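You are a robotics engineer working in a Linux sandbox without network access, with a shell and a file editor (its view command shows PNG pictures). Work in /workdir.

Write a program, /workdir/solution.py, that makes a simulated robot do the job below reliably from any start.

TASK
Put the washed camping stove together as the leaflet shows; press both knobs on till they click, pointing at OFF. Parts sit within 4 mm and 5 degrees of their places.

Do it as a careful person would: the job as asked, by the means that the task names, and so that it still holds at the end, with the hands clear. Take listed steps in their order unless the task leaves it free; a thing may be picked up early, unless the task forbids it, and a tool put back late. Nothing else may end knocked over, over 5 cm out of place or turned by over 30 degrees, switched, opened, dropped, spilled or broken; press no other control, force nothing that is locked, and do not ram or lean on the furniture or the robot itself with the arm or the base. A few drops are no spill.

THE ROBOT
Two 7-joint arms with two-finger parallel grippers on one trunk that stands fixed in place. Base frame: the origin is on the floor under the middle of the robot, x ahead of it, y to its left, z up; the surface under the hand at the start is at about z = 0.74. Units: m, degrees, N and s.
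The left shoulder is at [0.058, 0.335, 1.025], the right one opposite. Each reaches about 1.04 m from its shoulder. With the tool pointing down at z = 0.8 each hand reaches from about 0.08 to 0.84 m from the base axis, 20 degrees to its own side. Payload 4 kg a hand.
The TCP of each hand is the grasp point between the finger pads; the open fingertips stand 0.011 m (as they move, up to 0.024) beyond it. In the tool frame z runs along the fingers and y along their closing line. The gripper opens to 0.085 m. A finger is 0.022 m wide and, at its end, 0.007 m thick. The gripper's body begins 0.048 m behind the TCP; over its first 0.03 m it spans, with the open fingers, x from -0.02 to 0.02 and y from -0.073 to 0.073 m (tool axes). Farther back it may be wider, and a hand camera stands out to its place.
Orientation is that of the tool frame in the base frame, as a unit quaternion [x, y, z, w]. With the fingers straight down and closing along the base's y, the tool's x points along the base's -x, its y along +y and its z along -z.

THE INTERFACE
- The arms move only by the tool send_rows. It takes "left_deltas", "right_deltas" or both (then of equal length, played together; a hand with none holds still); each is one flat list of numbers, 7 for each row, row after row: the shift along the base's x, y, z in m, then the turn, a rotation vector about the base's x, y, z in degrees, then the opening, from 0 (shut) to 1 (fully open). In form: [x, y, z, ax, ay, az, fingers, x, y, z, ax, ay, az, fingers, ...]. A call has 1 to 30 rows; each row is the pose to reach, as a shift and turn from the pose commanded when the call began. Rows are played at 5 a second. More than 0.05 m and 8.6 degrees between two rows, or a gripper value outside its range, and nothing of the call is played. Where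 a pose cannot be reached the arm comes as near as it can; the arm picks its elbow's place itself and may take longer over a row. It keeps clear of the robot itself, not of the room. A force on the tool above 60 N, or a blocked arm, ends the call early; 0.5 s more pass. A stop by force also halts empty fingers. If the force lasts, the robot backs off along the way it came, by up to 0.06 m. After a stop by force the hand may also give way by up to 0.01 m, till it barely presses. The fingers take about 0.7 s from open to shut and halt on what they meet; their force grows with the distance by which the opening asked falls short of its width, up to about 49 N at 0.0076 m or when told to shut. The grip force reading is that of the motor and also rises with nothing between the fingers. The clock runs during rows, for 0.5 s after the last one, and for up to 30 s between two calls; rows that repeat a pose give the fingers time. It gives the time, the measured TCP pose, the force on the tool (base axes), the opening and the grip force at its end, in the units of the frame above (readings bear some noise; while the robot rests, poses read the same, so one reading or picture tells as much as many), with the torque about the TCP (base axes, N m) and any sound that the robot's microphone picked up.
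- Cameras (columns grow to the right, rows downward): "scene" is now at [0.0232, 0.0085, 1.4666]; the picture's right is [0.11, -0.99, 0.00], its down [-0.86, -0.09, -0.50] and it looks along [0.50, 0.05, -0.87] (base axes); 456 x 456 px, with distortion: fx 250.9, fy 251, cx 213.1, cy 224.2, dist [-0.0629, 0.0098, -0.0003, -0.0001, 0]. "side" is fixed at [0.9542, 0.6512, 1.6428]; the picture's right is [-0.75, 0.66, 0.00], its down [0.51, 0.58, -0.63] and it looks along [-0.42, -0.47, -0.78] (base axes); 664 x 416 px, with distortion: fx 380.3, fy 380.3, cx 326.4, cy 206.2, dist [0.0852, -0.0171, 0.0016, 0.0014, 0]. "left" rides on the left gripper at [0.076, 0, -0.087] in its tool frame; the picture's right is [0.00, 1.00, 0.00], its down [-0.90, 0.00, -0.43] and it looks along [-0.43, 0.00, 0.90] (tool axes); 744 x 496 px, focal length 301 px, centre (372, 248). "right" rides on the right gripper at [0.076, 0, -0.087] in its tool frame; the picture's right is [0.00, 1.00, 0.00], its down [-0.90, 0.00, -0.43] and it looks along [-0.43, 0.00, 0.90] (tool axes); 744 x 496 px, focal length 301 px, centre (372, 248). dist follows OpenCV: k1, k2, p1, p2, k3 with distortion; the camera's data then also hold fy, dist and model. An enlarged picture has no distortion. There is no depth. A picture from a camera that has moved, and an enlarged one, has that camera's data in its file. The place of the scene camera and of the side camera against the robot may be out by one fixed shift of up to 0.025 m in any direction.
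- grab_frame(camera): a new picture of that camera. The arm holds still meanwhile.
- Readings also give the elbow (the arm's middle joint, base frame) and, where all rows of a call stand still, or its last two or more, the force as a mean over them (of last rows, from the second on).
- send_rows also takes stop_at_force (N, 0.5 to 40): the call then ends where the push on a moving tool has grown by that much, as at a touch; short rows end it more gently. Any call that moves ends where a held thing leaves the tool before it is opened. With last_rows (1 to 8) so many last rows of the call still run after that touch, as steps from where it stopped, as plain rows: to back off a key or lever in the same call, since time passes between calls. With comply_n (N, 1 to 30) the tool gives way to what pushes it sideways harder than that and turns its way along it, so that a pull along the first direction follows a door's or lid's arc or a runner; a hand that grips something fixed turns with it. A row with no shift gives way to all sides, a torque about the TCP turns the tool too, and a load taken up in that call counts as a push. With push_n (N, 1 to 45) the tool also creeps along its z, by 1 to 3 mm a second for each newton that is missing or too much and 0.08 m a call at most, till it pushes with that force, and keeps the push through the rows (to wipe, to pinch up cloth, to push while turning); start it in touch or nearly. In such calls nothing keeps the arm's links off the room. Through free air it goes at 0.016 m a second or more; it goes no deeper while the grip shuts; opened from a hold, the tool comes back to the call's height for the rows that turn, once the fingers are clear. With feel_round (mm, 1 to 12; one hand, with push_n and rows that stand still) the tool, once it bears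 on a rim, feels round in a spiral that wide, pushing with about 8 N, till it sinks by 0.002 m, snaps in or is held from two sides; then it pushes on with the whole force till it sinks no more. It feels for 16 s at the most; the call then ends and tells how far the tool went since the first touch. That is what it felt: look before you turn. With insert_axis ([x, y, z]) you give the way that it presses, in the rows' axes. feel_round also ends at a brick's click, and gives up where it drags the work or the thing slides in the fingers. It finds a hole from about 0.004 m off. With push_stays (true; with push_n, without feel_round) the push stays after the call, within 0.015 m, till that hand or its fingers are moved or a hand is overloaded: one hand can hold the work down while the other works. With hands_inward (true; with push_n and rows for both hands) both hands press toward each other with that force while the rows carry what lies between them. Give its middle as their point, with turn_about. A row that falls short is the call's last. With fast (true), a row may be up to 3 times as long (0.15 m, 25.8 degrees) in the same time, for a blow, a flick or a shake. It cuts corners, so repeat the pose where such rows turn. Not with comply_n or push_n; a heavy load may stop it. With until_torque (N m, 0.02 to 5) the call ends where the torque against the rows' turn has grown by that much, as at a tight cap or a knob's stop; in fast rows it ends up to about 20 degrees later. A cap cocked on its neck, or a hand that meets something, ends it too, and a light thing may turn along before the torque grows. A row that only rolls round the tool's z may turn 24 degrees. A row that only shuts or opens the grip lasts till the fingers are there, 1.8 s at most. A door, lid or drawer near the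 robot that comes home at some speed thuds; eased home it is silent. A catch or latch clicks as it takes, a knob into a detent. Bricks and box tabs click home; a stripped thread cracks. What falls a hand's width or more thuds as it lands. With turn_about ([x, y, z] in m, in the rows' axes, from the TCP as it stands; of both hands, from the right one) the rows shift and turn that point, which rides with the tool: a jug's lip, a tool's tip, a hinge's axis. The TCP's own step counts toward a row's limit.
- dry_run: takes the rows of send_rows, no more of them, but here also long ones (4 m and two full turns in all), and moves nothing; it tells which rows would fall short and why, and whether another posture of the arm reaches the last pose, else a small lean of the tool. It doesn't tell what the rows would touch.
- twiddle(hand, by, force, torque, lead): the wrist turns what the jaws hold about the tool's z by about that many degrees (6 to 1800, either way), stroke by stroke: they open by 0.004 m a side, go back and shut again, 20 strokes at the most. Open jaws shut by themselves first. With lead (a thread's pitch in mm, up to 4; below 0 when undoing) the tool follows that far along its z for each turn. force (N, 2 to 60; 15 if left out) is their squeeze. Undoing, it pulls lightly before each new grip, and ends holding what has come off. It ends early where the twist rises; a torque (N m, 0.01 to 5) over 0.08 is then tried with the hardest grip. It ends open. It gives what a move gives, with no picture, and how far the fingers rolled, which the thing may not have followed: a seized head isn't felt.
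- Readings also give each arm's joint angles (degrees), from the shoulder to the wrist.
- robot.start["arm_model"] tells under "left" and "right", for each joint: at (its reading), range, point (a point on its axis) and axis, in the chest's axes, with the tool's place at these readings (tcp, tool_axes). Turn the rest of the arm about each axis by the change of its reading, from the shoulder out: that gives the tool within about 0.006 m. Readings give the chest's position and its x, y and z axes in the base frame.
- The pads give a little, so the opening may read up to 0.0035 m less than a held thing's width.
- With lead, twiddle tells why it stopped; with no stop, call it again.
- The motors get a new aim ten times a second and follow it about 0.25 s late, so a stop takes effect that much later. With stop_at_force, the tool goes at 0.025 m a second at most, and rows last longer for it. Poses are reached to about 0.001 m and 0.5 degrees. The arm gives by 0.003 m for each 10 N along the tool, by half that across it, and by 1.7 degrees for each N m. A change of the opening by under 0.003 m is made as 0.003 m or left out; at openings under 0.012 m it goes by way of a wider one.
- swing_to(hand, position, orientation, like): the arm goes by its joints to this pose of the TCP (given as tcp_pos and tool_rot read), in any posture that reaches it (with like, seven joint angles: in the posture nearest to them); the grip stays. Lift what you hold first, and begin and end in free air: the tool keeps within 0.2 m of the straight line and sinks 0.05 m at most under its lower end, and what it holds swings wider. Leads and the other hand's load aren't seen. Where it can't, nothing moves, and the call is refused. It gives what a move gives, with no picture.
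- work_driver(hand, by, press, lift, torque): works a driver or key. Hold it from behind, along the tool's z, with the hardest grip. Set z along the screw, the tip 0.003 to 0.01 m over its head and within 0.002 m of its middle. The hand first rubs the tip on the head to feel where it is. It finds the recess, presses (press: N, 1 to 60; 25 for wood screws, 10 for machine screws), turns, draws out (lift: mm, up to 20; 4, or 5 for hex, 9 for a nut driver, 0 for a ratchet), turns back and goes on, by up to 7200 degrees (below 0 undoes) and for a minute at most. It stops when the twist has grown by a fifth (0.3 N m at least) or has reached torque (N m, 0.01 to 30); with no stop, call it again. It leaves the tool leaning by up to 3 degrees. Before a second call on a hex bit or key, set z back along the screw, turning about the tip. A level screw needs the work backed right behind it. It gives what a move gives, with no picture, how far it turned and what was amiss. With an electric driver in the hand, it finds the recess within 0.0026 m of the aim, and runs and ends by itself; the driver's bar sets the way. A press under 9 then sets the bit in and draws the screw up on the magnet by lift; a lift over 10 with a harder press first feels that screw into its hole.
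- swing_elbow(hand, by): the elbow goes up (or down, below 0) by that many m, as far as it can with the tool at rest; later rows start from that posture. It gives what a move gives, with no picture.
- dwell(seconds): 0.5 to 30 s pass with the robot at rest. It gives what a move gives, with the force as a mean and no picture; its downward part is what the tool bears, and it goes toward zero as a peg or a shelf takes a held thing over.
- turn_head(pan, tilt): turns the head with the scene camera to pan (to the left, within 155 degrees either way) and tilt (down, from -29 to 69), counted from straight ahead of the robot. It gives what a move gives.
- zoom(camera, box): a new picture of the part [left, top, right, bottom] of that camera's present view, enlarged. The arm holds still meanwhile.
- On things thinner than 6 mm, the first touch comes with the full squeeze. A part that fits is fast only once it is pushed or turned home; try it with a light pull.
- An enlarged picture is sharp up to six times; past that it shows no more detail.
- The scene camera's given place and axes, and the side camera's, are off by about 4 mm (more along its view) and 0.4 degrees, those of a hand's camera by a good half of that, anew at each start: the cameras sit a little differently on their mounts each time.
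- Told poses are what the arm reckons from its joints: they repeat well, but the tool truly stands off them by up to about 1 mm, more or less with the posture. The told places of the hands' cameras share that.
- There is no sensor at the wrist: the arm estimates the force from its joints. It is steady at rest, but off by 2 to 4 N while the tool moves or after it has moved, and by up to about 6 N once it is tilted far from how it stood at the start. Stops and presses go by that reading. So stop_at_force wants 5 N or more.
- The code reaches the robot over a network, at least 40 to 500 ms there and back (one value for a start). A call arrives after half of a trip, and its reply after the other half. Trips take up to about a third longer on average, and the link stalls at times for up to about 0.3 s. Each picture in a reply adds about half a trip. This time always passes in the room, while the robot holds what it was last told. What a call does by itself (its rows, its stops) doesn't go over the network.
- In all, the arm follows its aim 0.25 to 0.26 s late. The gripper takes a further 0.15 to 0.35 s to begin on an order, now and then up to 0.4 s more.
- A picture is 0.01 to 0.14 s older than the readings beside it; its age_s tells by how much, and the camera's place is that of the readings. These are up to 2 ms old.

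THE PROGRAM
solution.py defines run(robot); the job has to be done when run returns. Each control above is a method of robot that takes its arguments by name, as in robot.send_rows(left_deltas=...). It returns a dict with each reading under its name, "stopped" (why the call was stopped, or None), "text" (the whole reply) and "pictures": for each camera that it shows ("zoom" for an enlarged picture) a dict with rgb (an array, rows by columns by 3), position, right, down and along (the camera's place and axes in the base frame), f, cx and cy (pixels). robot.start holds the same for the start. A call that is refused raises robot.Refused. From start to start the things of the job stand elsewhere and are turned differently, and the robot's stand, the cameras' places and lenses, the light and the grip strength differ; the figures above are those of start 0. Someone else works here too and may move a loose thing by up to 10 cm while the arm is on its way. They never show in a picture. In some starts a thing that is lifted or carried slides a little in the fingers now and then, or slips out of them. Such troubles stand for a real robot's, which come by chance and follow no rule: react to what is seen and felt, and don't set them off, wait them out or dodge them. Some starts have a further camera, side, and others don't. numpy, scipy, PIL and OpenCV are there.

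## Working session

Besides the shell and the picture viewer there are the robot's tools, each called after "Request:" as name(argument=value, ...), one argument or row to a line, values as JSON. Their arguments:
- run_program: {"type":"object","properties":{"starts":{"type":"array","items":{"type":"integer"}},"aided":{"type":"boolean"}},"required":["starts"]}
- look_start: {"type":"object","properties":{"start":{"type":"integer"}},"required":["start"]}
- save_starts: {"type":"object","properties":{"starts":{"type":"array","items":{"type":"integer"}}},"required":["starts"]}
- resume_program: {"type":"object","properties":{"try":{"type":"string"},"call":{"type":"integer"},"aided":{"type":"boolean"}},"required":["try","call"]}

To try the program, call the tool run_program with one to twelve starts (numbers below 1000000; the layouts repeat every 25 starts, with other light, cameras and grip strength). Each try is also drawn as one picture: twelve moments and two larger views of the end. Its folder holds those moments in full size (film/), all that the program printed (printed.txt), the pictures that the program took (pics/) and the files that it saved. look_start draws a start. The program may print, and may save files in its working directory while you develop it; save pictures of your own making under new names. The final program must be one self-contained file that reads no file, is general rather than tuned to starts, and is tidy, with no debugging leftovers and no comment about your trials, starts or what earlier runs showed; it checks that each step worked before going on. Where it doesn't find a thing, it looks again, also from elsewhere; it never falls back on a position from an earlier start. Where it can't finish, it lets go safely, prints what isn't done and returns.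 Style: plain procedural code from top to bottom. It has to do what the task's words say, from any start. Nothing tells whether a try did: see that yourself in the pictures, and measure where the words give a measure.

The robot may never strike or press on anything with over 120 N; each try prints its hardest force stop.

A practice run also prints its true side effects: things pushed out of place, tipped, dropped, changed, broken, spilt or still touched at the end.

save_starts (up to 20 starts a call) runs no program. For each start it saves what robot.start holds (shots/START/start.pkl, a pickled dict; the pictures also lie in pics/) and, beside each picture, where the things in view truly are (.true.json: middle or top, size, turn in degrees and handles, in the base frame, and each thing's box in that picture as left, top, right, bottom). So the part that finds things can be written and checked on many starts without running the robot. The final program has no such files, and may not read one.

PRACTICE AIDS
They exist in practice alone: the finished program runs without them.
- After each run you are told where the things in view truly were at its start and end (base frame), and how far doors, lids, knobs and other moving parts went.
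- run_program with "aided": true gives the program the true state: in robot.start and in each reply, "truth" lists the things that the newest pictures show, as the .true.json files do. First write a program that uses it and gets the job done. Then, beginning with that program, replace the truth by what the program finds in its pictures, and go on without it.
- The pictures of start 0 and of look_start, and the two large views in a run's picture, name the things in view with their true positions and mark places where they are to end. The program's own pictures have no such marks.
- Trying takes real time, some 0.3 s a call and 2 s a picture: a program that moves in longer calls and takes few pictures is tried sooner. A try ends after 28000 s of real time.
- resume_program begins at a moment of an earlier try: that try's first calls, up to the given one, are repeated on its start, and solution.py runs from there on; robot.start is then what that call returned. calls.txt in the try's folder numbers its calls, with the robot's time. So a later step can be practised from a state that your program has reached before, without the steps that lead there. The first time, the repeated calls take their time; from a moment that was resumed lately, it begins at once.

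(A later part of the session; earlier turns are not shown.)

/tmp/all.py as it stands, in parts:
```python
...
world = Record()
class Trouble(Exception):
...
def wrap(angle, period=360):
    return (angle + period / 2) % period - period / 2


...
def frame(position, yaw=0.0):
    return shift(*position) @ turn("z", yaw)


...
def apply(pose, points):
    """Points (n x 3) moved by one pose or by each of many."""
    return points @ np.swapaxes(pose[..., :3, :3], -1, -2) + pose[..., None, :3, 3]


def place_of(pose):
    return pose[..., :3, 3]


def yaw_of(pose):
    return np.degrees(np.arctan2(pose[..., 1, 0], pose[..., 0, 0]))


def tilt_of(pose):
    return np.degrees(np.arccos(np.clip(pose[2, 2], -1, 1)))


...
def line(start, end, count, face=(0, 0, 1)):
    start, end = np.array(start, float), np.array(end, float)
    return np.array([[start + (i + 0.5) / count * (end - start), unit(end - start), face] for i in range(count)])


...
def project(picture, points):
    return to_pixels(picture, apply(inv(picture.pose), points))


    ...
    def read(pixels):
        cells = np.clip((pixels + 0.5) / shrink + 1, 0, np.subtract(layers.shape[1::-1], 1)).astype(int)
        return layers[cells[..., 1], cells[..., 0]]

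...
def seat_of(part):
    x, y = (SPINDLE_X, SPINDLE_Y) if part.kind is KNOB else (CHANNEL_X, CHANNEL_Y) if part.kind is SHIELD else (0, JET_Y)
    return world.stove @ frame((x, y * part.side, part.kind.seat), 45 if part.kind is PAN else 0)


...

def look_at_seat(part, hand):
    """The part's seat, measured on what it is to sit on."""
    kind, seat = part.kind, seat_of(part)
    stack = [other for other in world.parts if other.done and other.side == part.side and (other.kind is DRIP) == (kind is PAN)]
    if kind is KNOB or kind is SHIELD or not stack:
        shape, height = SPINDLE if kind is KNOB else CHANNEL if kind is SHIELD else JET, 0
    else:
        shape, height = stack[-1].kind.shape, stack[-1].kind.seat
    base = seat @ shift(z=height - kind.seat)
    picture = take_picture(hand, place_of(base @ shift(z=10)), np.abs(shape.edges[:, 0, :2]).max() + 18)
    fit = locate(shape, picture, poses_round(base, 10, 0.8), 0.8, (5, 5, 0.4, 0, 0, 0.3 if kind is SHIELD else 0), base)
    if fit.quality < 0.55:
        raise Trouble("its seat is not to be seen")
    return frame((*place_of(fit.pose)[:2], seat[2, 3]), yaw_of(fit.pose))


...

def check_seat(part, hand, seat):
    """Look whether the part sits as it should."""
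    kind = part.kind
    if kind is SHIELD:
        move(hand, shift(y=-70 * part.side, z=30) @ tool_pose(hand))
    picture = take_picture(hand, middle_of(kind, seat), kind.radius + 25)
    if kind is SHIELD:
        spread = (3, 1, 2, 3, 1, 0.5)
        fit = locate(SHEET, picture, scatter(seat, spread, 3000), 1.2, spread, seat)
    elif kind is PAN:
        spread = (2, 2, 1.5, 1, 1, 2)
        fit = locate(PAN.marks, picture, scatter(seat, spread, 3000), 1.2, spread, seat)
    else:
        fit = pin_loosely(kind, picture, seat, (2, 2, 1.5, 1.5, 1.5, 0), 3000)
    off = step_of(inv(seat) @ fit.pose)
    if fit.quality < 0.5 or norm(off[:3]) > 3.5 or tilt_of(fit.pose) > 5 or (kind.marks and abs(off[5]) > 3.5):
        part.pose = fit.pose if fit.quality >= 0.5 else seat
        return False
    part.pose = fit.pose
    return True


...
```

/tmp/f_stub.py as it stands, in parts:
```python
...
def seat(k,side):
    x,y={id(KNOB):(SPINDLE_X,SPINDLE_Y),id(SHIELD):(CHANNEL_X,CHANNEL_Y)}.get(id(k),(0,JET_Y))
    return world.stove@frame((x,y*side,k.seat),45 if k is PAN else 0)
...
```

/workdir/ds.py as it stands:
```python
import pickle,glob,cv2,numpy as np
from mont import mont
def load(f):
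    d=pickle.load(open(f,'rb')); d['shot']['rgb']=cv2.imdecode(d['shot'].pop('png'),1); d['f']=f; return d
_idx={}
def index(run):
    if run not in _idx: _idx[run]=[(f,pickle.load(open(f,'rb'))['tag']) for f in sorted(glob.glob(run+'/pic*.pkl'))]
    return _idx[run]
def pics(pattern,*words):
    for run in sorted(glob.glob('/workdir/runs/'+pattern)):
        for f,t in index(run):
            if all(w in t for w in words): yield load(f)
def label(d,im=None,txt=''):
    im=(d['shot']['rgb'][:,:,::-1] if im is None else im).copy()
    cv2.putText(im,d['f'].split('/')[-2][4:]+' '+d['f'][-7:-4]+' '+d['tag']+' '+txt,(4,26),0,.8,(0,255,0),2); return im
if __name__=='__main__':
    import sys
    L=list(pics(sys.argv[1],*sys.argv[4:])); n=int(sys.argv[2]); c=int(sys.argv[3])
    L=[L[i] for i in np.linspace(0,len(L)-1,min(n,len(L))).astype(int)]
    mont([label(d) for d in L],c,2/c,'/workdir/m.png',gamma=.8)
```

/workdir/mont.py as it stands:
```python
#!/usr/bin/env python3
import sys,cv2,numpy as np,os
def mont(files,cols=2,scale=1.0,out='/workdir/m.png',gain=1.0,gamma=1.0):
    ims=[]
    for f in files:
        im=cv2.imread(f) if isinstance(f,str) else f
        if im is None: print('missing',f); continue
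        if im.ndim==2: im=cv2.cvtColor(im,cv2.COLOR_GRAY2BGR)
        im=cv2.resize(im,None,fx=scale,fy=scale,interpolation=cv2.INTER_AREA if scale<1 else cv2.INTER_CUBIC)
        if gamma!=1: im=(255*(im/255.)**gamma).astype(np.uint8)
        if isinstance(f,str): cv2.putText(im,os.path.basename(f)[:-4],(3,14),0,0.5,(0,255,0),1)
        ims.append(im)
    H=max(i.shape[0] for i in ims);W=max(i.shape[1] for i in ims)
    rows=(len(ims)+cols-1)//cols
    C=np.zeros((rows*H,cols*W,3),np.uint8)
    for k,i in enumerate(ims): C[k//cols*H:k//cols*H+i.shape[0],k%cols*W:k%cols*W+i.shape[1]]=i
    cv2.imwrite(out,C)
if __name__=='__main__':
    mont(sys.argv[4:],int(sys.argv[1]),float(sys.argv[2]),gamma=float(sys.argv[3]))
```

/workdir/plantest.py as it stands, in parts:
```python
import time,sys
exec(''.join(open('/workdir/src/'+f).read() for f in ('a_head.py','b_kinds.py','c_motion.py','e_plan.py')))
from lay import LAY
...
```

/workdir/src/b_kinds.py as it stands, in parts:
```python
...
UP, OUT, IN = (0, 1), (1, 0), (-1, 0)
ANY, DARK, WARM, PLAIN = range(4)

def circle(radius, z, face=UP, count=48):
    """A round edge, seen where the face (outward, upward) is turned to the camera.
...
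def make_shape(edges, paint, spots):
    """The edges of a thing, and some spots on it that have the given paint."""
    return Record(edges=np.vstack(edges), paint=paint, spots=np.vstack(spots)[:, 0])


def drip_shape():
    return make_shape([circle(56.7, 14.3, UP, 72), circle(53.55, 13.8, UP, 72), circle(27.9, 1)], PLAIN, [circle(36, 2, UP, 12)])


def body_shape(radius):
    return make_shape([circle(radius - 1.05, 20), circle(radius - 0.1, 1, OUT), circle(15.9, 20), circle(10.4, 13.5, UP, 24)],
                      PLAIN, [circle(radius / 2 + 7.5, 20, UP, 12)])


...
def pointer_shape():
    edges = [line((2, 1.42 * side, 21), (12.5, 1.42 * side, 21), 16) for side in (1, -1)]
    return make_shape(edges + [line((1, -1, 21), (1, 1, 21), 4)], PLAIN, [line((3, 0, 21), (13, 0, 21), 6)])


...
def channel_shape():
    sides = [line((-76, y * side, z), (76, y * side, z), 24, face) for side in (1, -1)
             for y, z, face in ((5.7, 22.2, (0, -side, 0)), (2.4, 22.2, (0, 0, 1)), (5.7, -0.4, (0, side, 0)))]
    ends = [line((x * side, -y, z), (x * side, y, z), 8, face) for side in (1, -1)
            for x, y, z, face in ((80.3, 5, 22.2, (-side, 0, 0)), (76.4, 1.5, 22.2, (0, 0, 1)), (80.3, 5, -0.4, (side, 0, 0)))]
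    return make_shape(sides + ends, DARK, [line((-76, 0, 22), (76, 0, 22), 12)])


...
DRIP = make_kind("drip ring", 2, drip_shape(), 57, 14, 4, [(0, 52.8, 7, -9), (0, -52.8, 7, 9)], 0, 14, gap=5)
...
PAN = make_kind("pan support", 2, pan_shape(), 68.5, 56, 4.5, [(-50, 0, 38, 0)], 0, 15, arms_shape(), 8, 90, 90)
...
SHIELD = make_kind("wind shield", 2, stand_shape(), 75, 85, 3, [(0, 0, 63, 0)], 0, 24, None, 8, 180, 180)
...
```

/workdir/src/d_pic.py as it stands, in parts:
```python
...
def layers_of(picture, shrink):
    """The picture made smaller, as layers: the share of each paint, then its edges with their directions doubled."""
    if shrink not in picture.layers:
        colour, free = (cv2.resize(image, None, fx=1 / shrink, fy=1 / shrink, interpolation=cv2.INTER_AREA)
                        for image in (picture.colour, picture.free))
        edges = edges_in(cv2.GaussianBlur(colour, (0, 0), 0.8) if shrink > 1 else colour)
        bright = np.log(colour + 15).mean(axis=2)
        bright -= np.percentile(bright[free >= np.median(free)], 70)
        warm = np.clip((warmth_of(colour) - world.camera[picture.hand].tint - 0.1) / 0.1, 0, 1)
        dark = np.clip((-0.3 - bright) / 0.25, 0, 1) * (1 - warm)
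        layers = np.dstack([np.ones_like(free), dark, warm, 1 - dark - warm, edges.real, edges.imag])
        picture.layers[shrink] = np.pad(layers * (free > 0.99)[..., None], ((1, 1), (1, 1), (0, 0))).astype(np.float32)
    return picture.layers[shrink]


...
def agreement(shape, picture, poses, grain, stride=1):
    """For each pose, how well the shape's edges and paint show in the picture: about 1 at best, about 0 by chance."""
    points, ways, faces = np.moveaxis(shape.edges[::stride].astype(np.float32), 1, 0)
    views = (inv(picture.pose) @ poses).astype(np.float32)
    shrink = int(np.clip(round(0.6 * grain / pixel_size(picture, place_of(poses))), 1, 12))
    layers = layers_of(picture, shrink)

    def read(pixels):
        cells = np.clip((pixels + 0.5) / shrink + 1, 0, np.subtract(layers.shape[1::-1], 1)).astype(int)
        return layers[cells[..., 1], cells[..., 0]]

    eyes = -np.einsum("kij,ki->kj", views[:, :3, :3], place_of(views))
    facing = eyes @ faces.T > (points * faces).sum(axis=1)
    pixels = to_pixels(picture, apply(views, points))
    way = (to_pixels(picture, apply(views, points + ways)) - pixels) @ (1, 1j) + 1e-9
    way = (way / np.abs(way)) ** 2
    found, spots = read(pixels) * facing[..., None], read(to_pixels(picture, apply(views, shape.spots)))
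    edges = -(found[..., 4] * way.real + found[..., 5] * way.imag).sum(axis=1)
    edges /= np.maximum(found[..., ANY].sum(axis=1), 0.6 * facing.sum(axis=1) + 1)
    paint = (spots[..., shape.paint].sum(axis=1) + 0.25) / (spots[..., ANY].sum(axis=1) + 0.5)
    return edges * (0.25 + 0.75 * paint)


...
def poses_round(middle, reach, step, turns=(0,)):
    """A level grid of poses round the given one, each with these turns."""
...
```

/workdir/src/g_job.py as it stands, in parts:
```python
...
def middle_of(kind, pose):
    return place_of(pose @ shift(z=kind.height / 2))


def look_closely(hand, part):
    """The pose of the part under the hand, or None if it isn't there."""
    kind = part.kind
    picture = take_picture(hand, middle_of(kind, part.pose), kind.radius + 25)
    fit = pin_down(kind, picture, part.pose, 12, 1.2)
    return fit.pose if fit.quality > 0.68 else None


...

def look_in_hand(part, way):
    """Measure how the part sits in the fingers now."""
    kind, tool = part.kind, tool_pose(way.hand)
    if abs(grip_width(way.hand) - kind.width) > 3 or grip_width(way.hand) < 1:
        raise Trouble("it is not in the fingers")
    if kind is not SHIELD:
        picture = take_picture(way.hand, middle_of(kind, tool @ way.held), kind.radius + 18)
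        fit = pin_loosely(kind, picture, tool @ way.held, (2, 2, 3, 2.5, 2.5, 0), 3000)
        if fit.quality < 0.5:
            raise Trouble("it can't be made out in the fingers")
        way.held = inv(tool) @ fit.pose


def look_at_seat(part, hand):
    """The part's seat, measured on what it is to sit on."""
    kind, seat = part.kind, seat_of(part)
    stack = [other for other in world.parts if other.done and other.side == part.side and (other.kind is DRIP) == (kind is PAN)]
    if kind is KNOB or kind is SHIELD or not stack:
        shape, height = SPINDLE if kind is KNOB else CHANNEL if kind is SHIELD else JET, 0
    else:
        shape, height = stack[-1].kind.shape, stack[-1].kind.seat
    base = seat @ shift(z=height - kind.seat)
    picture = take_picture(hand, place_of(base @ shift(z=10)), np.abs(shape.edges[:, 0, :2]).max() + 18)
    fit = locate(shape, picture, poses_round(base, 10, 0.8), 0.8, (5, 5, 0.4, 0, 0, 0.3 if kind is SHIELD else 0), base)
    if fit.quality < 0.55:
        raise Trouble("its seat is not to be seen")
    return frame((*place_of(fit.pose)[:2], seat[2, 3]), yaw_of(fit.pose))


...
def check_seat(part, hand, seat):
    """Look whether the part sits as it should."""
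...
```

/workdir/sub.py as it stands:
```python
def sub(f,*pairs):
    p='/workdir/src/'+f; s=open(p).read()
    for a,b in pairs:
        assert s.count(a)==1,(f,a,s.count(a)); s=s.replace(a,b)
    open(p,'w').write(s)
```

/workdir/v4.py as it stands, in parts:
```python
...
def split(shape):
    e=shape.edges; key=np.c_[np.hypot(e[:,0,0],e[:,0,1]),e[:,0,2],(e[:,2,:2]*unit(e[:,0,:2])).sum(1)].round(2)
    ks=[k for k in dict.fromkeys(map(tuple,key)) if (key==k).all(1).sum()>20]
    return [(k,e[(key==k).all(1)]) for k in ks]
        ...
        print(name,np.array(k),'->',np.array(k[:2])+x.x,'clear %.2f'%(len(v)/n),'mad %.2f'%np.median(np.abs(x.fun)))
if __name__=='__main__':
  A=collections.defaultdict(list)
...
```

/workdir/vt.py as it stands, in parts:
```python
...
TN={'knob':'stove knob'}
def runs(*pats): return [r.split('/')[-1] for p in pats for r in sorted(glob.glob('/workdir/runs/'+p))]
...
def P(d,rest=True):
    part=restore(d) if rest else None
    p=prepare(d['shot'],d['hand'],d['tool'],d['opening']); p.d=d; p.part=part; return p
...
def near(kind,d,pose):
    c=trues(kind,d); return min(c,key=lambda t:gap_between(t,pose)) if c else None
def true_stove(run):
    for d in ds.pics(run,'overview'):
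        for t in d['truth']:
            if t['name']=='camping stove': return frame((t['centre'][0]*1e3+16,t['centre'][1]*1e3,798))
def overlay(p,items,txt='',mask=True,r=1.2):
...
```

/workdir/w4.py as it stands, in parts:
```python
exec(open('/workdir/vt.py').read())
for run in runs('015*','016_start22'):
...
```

View /workdir/m.png

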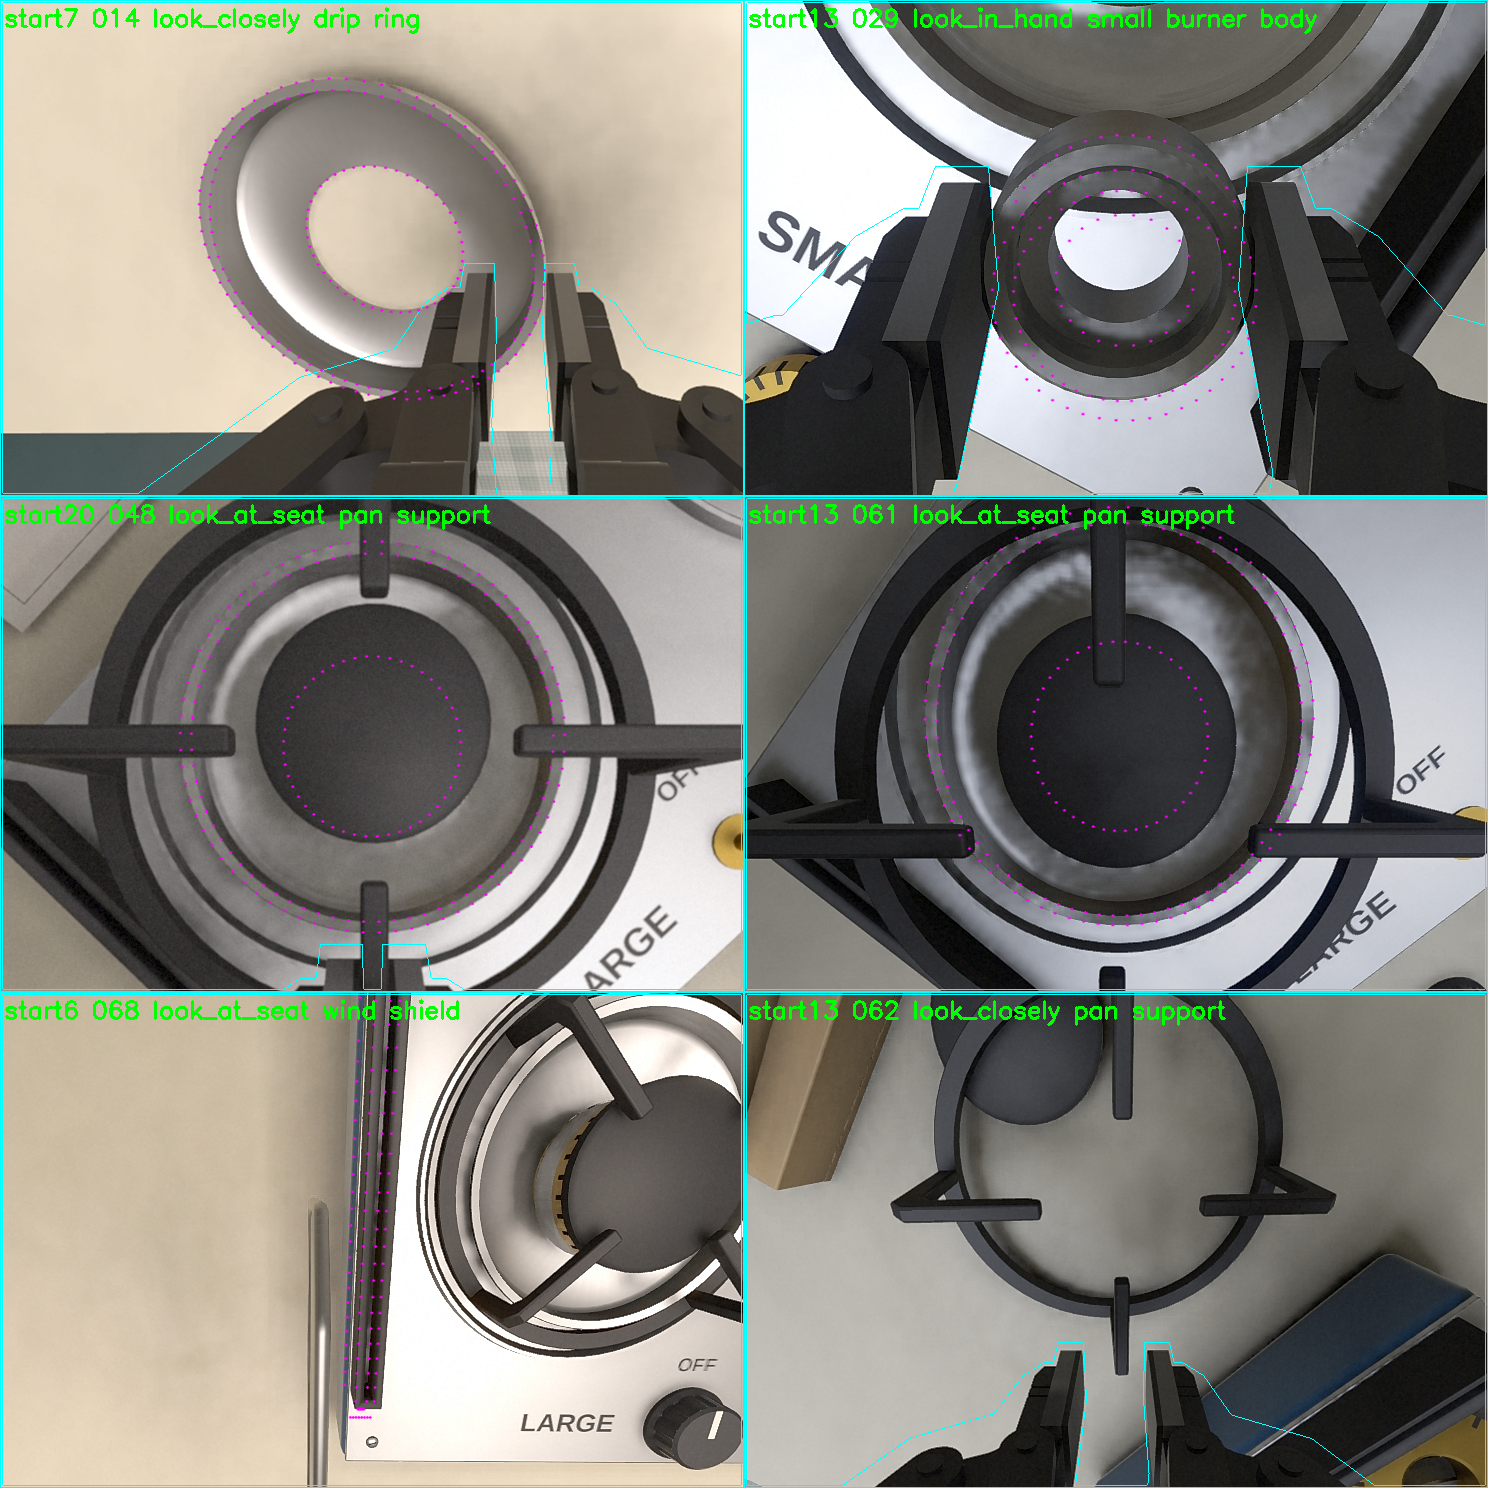

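```bash
cd /workdir && cat > w3.py <<'EOF'
exec(open('/workdir/vt.py').read())
def D(run,n): return ds.load('/workdir/runs/%s/pic%03d.pkl'%(run,n))
def ortho(p,M,z,x0,x1,y0,y1,s):
    xs=np.arange(x1,x0,-s); ys=np.arange(y1,y0,-s); Y,X=np.meshgrid(ys,xs)
    px=project(p,apply(M,np.stack([X,Y,0*X+z],-1))); im=cv2.remap(p.d['shot']['rgb'][:,:,::-1].copy(),px.astype(np.float32),None,cv2.INTER_CUBIC)
    im=(255*(im/255.)**.7).astype(np.uint8)
    for x in range(-130,100,10):
        r=int((x1-x)/s); cv2.line(im,(0,r),(8,r),(0,0,255),1); cv2.putText(im,str(x),(10,r+4),0,.35,(0,0,255),1)
    for y in range(0,210,10):
        c=int((y1-y)/s); cv2.line(im,(c,0),(c,8),(0,0,255),1); cv2.putText(im,str(y),(c-10,20),0,.35,(0,0,255),1)
    return im,apply(inv(M),place_of(p.pose)[None])[0]
ims=[]
for run,tag in (('017_start6',('look_at_seat','shield')),('015_start1',('look_at_seat','shield')),('017_start20',('check_seat','drip'))):
    d=next(ds.pics(run,*tag)); p=P(d); im,e=ortho(p,true_stove(run),0,-140,95,60,210,.25); ims.append(im); print(e)
mont(ims,3,1.0)
EOF
python3 w3.py
```

```text
[ -2.  213.7 253.4]
[ 45.2 211.1 262.2]
[ -1.6  -7.1 161.6]
```

View /workdir/m.png

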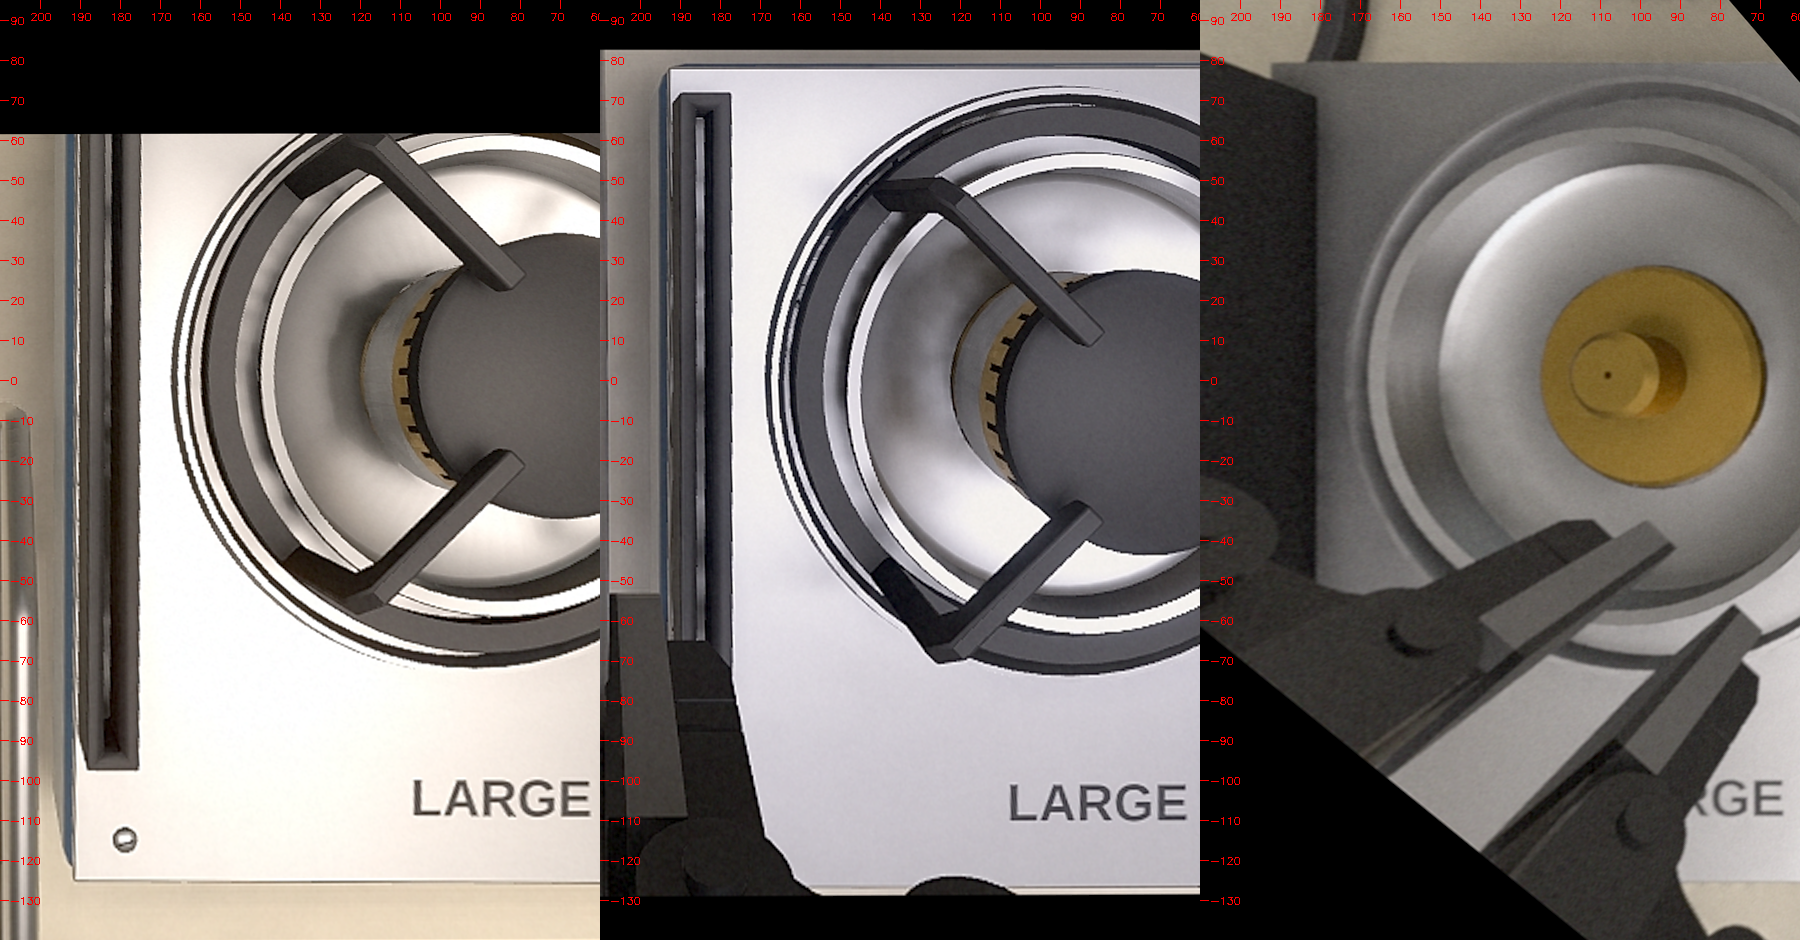

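```bash
cd /workdir && python3 - <<'EOF'
from sub import sub
sub('b_kinds.py',
('ANY, DARK, WARM, PLAIN = range(4)','ANY, DARK, WARM, PALE, STEEL = range(5)'),
('circle(27.9, 1)], PLAIN,','circle(27.9, 1)], STEEL,'),
('''circle(15.9, 20), circle(10.4, 13.5, UP, 24)],
                      PLAIN,''','''circle(15.9, 20), circle(10.4, 13.5, UP, 24),
                       circle(10.4, 0, IN, 24)], STEEL,'''),
('], PLAIN, [line((3, 0, 21)','], PALE, [line((3, 0, 21)'),
('''    return make_shape(sides + ends, DARK, [line((-76, 0, 22), (76, 0, 22), 12)])''',
'''    spots = [line((-76, 4.6 * side, 22), (76, 4.6 * side, 22), 8) for side in (1, -1)]
    return make_shape(sides + ends, DARK, spots + [line((79 * side, -4, 22), (79 * side, 4, 22), 4) for side in (1, -1)])'''))
sub('d_pic.py',
('1 - dark - warm, edges.real','1 - dark - warm, 1 - warm, edges.real'),
('found[..., 4] * way.real + found[..., 5] * way.imag','found[..., -2] * way.real + found[..., -1] * way.imag'))
sub('g_job.py',
('other.side == part.side and (other.kind is DRIP) == (kind is PAN)]','other.side == part.side and other.kind is not DRIP]'),
('''poses_round(base, 10, 0.8), 0.8, (5, 5, 0.4, 0, 0, 0.3 if kind is SHIELD else 0), base)''','''poses_round(base, 5.6, 0.7), 0.8, (2, 2, 0.4, 0, 0, 0.3 if kind is SHIELD else 0), base)'''),
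('''    return frame((*place_of(fit.pose)[:2], seat[2, 3]), yaw_of(fit.pose))''','''    # The cap has the play of all that is under it, the body only its own.
    middle = (place_of(fit.pose) + place_of(stack[0].pose)) / 2 if kind is PAN else place_of(fit.pose)
    return frame((*middle[:2], seat[2, 3]), yaw_of(fit.pose))'''))
EOF
cat > ev.py <<'EOF'
"""replay look functions: ev.py 'runs,runs' tag [kindword]"""
exec(open('/workdir/vt.py').read())
from collections import defaultdict
cur=[None]; last=[None]
def take_picture(*a): return cur[0]
def tool_pose(h): return cur[0].tool
def grip_width(h): return cur[0].d['opening']
def move(*a,**k): pass
_loc=locate
def locate(*a): last[0]=_loc(*a); last[0].shape=a[0]; return last[0]
def replay(d,run):
    p=cur[0]=P(d); part=p.part; k=part.kind; tag=d['tag'].split()[0]; t=None; pose=None
    try:
        if tag=='look_closely': look_closely(d['hand'],part)
        if tag=='look_in_hand': look_in_hand(part,Record(hand=d['hand'],held=d['state']['held']))
        if tag=='look_at_seat':
            st=world.stove; world.stove=true_stove(run); t=seat_of(part); world.stove=st
            pose=look_at_seat(part,d['hand'])
        if tag=='check_seat': check_seat(part,d['hand'],seat_of(part))
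    except Trouble: pass
    f=last[0]; pose=f.pose if pose is None else pose
    if t is None:
        t=near(k,d,pose); tt=[x for x in d['truth'] if x['name']==TN.get(k.name,k.name)]
        if t is None: return p,f,None
        tilt=min(tt,key=lambda x:norm(np.array(x['centre'][:2])*1e3-place_of(pose)[:2]))['tilt']
        e=middle_of(k,pose)-middle_of(k,t)
    else: e=place_of(pose)-place_of(t); tilt=0; e[2]=0
    return p,f,np.r_[e,tilt_of(pose)-tilt,wrap(yaw_of(pose)-yaw_of(t),k.symmetry) if k.symmetry>10 else 0]
if __name__=='__main__':
    S=defaultdict(list); bad=[]
    for run in runs(*sys.argv[1].split(',')):
        cnt=defaultdict(int)
        for tag in sys.argv[2].split(','):
            for d in ds.pics(run,tag,*sys.argv[3:]):
                key=(d['tag'],d['state']['part']); cnt[key]+=1
                if cnt[key]>2: continue
                p,f,e=replay(d,run)
                if e is None or norm(e[:2])>25:
                    print('absent',run[4:],d['f'][-7:-4],d['tag'],'%.2f'%f.quality); continue
                S[d['tag']].append((f.quality,*e))
                if norm(e[:2])>2.3 or abs(e[2])>2 or abs(e[3])>2 or abs(e[4])>2 or f.quality<.62:
                    print('  !',run[4:],d['f'][-7:-4],d['tag'],'%.2f'%f.quality,e); bad.append(overlay(p,[(f.shape,f.pose)],r=.8))
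    for k,v in sorted(S.items()):
        v=np.array(v); print('%-34s n%3d q %.2f %.2f  mean %s sd %s max %s'%(k,len(v),v[:,0].min(),np.median(v[:,0]),v[:,1:].mean(0),v[:,1:].std(0),np.abs(v[:,1:]).max(0)))
    if bad: mont(bad[:9],3,.75)
EOF
python3 ev.py '015*,016_start22,017*' look_closely > /tmp/a.txt & python3 ev.py '015*,016_start22,017*' look_in_hand > /tmp/b.txt; wait; cat /tmp/a.txt /tmp/b.txt
```

```text
absent start0 018 look_closely drip ring 0.10
  ! start0 054 look_closely pan support 0.77 [ 0.6 -0.8  2.6  1.3  0.7]
  ! start0 066 look_closely pan support 0.74 [-0.1  1.9  5.6  0.8  0. ]
absent start2 040 look_closely large burner cap 0.01
absent start3 042 look_closely small burner cap 0.01
look_closely drip ring             n 33 q 0.86 0.90  mean [-0.3  0.1  0.1  0.   0. ] sd [0.5 0.5 0.3 0.  0. ] max [1.4 1.1 0.7 0.  0. ]
look_closely knob                  n 12 q 0.95 0.96  mean [-0.1 -0.2  0.5  0.  -0. ] sd [0.3 0.4 0.2 0.  0.5] max [0.5 0.9 0.8 0.  0.9]
look_closely large burner body     n 14 q 0.87 0.90  mean [-0.1 -0.1  0.   0.   0. ] sd [0.4 0.4 0.2 0.  0. ] max [0.8 0.8 0.3 0.  0. ]
look_closely large burner cap      n 14 q 0.93 0.96  mean [-0.3  0.   0.7  0.   0. ] sd [0.5 0.4 0.3 0.  0. ] max [1.2 0.8 1.2 0.  0. ]
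look_closely large flame ring      n 14 q 0.89 0.92  mean [ 0.   0.3 -0.   0.   0. ] sd [0.7 0.3 0.2 0.  0. ] max [1.5 0.7 0.3 0.  0. ]
look_closely pan support           n 34 q 0.74 0.91  mean [-0.2 -0.1  0.3  0.1  0.1] sd [0.5 0.6 1.1 0.3 0.3] max [0.9 1.9 5.6 1.3 0.7]
look_closely small burner body     n 15 q 0.84 0.88  mean [-0.1 -0.1  0.   0.   0. ] sd [0.4 0.4 0.2 0.  0. ] max [1.2 0.7 0.4 0.  0. ]
look_closely small burner cap      n 14 q 0.94 0.96  mean [-0.5  0.2  0.6  0.   0. ] sd [0.4 0.4 0.2 0.  0. ] max [1.3 1.  0.9 0.  0. ]
look_closely small flame ring      n 15 q 0.87 0.92  mean [0.1 0.1 0.1 0.  0. ] sd [0.5 0.3 0.2 0.  0. ] max [1.1 0.8 0.4 0.  0. ]
look_closely wind shield           n 12 q 0.86 0.91  mean [-0.4 -0.   0.5  0.   0.1] sd [0.5 0.4 0.2 0.  0.3] max [1.4 0.7 0.8 0.  0.6]
  ! start1 043 look_in_hand small burner cap 0.93 [-0.6 -0.3 -0.6  3.2  0. ]
  ! start13 053 look_in_hand small burner cap 0.93 [0.1 0.1 0.3 3.6 0. ]
look_in_hand drip ring             n 28 q 0.82 0.90  mean [-0.  -0.  -0.1  0.3  0. ] sd [0.5 0.6 0.5 0.3 0. ] max [1.3 1.5 1.  0.7 0. ]
look_in_hand knob                  n 14 q 0.86 0.93  mean [-0.1 -0.1  0.3  0.2  0.1] sd [0.4 0.5 0.6 0.4 0.3] max [0.9 0.9 1.2 0.9 0.5]
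look_in_hand large burner body     n 14 q 0.81 0.85  mean [0.  0.  0.2 0.3 0. ] sd [0.4 0.5 0.4 0.1 0. ] max [1.  1.1 0.9 0.5 0. ]
look_in_hand large burner cap      n 15 q 0.87 0.91  mean [-0.5 -0.2  0.2  0.3  0. ] sd [0.4 0.5 0.4 0.3 0. ] max [1.  1.1 0.7 0.8 0. ]
look_in_hand large flame ring      n 14 q 0.90 0.92  mean [ 0.1  0.1 -0.1  0.3  0. ] sd [0.4 0.3 0.4 0.3 0. ] max [0.8 0.8 0.7 0.6 0. ]
look_in_hand pan support           n 32 q 0.82 0.85  mean [-0.1  0.1  0.2  0.2  0.1] sd [0.3 0.5 0.6 0.3 0.3] max [1.  1.  1.9 0.6 0.7]
look_in_hand small burner body     n 15 q 0.79 0.84  mean [0.2 0.1 0.1 0.2 0. ] sd [0.5 0.6 0.5 0.2 0. ] max [1.3 1.5 1.1 0.5 0. ]
look_in_hand small burner cap      n 14 q 0.91 0.91  mean [-0.5 -0.1  0.1  0.9  0. ] sd [0.4 0.5 0.5 1.1 0. ] max [1.3 1.1 0.9 3.6 0. ]
look_in_hand small flame ring      n 14 q 0.91 0.93  mean [-0.  -0.   0.1  0.7  0. ] sd [0.6 0.4 0.6 0.3 0. ] max [1.2 1.  1.4 1.2 0. ]
```

```bash
cd /workdir && python3 ev.py '015*,016_start22,017*' look_at_seat > /tmp/a.txt & cd /workdir; python3 ev.py '015*,016_start22,017*' check_seat > /tmp/b.txt; wait; cat /tmp/a.txt /tmp/b.txt
```

```text
  ! start11 032 look_at_seat large flame ring 0.92 [ 2.3 -0.1  0.   0.   0. ]
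  ! start11 040 look_at_seat large burner cap 0.93 [2.8 0.1 0.  0.  0. ]
  ! start6 055 look_at_seat pan support 0.87 [ 2.6  0.6  0.   0.  -0.2]
  ! start6 068 look_at_seat wind shield 0.94 [ 1.1 -2.1  0.   0.  -0.2]
  ! start6 069 look_at_seat wind shield 0.94 [ 1.6 -1.8  0.   0.  -0.1]
  ! start9 032 look_at_seat large flame ring 0.94 [ 2.3 -0.9  0.   0.   0. ]
  ! start9 044 look_at_seat small burner cap 0.85 [2.8 0.2 0.  0.  0. ]
look_at_seat drip ring             n 28 q 0.94 0.98  mean [ 0.6 -0.1  0.   0.   0. ] sd [0.6 0.4 0.  0.  0. ] max [2.  1.2 0.  0.  0. ]
look_at_seat knob                  n 14 q 0.95 0.98  mean [ 0.6 -0.4  0.   0.   0. ] sd [0.5 0.5 0.  0.  0.1] max [1.2 1.4 0.  0.  0.3]
look_at_seat large burner body     n 14 q 0.97 0.99  mean [ 0.7 -0.1  0.   0.   0. ] sd [0.6 0.5 0.  0.  0. ] max [1.5 1.2 0.  0.  0. ]
look_at_seat large burner cap      n 15 q 0.93 0.95  mean [ 1.  -0.5  0.   0.   0. ] sd [0.8 0.7 0.  0.  0. ] max [2.8 1.6 0.  0.  0. ]
look_at_seat large flame ring      n 14 q 0.92 0.95  mean [ 1.  -0.2  0.   0.   0. ] sd [0.8 0.4 0.  0.  0. ] max [2.3 1.  0.  0.  0. ]
look_at_seat pan support           n 32 q 0.87 0.94  mean [ 1.1 -0.3  0.   0.   0. ] sd [0.7 0.5 0.  0.  0.1] max [2.6 1.3 0.  0.  0.3]
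look_at_seat small burner body     n 14 q 0.96 0.99  mean [0.8 0.1 0.  0.  0. ] sd [0.6 0.4 0.  0.  0. ] max [2.  0.9 0.  0.  0. ]
look_at_seat small burner cap      n 14 q 0.80 0.85  mean [0.8 0.2 0.  0.  0. ] sd [0.8 0.5 0.  0.  0. ] max [2.8 1.  0.  0.  0. ]
look_at_seat small flame ring      n 14 q 0.95 0.96  mean [0.9 0.1 0.  0.  0. ] sd [0.7 0.5 0.  0.  0. ] max [1.9 1.1 0.  0.  0. ]
look_at_seat wind shield           n 14 q 0.88 0.96  mean [ 0.5 -0.6  0.   0.   0.1] sd [0.6 0.8 0.  0.  0.1] max [1.6 2.1 0.  0.  0.4]
  ! start2 086 check_seat wind shield 0.96 [-2.4 -1.2 -1.   1.8  0.3]
  ! start2 089 check_seat wind shield 0.94 [-1.1  1.3 -0.6 -2.6  0.1]
check_seat drip ring               n 28 q 0.87 0.94  mean [-0.3  0.   0.1  0.2  0. ] sd [0.5 0.7 0.4 0.1 0. ] max [1.  1.3 1.2 0.6 0. ]
check_seat knob                    n 24 q 0.95 0.96  mean [-0.1 -0.3 -0.2  0.2  0.1] sd [0.3 0.5 0.4 0.1 0.4] max [0.8 1.1 1.  0.4 0.9]
check_seat large burner body       n 14 q 0.83 0.87  mean [-0.1 -0.1  0.1  0.2  0. ] sd [0.5 0.5 0.5 0.1 0. ] max [0.9 1.1 1.2 0.5 0. ]
check_seat large burner cap        n 14 q 0.87 0.92  mean [-0.5  0.  -0.2  0.5  0. ] sd [0.4 0.5 0.4 0.2 0. ] max [1.1 1.  1.  0.8 0. ]
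check_seat large flame ring        n 14 q 0.91 0.92  mean [-0.1  0.2 -0.   0.4  0. ] sd [0.4 0.5 0.4 0.2 0. ] max [0.6 1.2 0.9 0.8 0. ]
check_seat pan support             n 15 q 0.74 0.80  mean [-0.1 -0.2 -0.1  0.1  0.1] sd [0.4 0.6 0.3 0.1 0.3] max [0.9 1.1 0.6 0.3 0.6]
check_seat small burner body       n 14 q 0.86 0.88  mean [0.1 0.1 0.3 0.2 0. ] sd [0.6 0.3 0.4 0.1 0. ] max [1.1 0.7 0.8 0.4 0. ]
check_seat small burner cap        n 14 q 0.89 0.92  mean [-0.4 -0.2 -0.4  0.3  0. ] sd [0.4 0.6 0.4 0.2 0. ] max [1.  1.  1.3 0.8 0. ]
check_seat small flame ring        n 14 q 0.86 0.90  mean [-0.1 -0.   0.1  0.2  0. ] sd [0.3 0.6 0.4 0.1 0. ] max [0.7 1.2 0.9 0.4 0. ]
check_seat wind shield             n 12 q 0.82 0.92  mean [-0.9 -0.2 -0.3  0.7  0.1] sd [1.  0.8 0.6 1.3 0.3] max [2.4 1.3 1.3 2.6 0.7]
```

```bash
cd /workdir && cat > tilts.py <<'EOF'
import sys,glob,pickle
for run in [r for p in sys.argv[1:] for r in sorted(glob.glob('/workdir/runs/'+p))]:
    seen=set()
    for f in sorted(glob.glob(run+'/pic*.pkl')):
        d=pickle.load(open(f,'rb'))
        for t in d['truth'] or []:
            if t.get('tilt',0)>6 and 'leaf' not in t['name'] and t['name'] not in seen: seen.add(t['name']); print(run[14:],f[-7:-4],d['tag'],t['name'],t['centre'],t['tilt'],t['yaw'])
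EOF
python3 tilts.py '01[3-7]*'; python3 - <<'EOF'
import pickle
d=pickle.load(open('/workdir/runs/017_start6/pic003.pkl','rb')); print(d['truth'][0]); print([t['name'] for t in d['truth']])
EOF
grep -h "left the tool" runs/01[34]*/log.txt | head -20; tail -3 runs/017_start6/calls.txt | cut -c1-300
```

```text
014_start8 036 dropped small burner body small burner body [0.616, -0.437, 0.76] 90 100.0
017_start13 062 look_closely pan support large flame ring [0.748, 0.251, 0.816] 35 -52.0
017_start13 062 look_closely pan support pan support [0.743, 0.406, 0.776] 7 178.0
{'name': 'drip ring', 'centre': [0.485, 0.294, 0.747], 'size': [0.112, 0.112, 0.014], 'yaw': -91.0, 'tilt': 0, 'foot_top_z': [0.74, 0.754]}
['drip ring', 'large burner body', 'large flame ring', 'large burner cap', 'pan support', 'wind shield', 'drip ring', 'small burner body', 'small flame ring', 'small burner cap', 'pan support', 'wind shield', 'stove knob', 'stove knob', 'shield stand', 'shield stand']
TROUBLE drip ring stopped in row 5 (right hand): the held thing left the tool; the commanded pose is now the measured one 102.9 []
TROUBLE large burner body stopped in row 5 (left hand): the held thing left the tool; the commanded pose is now the measured one 154.1 []
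TROUBLE small flame ring stopped in row 5 (right hand): the held thing left the tool; the commanded pose is now the measured one 208.1 []
TROUBLE drip ring stopped in row 5 (right hand): the held thing left the tool; the commanded pose is now the measured one 109.1 []
TROUBLE small burner body stopped in row 4 (right hand): the held thing left the tool; the commanded pose is now the measured one 196.3 ['heard: thud']
TROUBLE large burner cap stopped in row 5 (left hand): the held thing left the tool; the commanded pose is now the measured one 283.0 []
TROUBLE wind shield stopped in row 5 (left hand): the held thing left the tool; the commanded pose is now the measured one 526.1 []
338 575.5 s send_rows
339 575.7 s zoom
340 580.5 s send_rows
```

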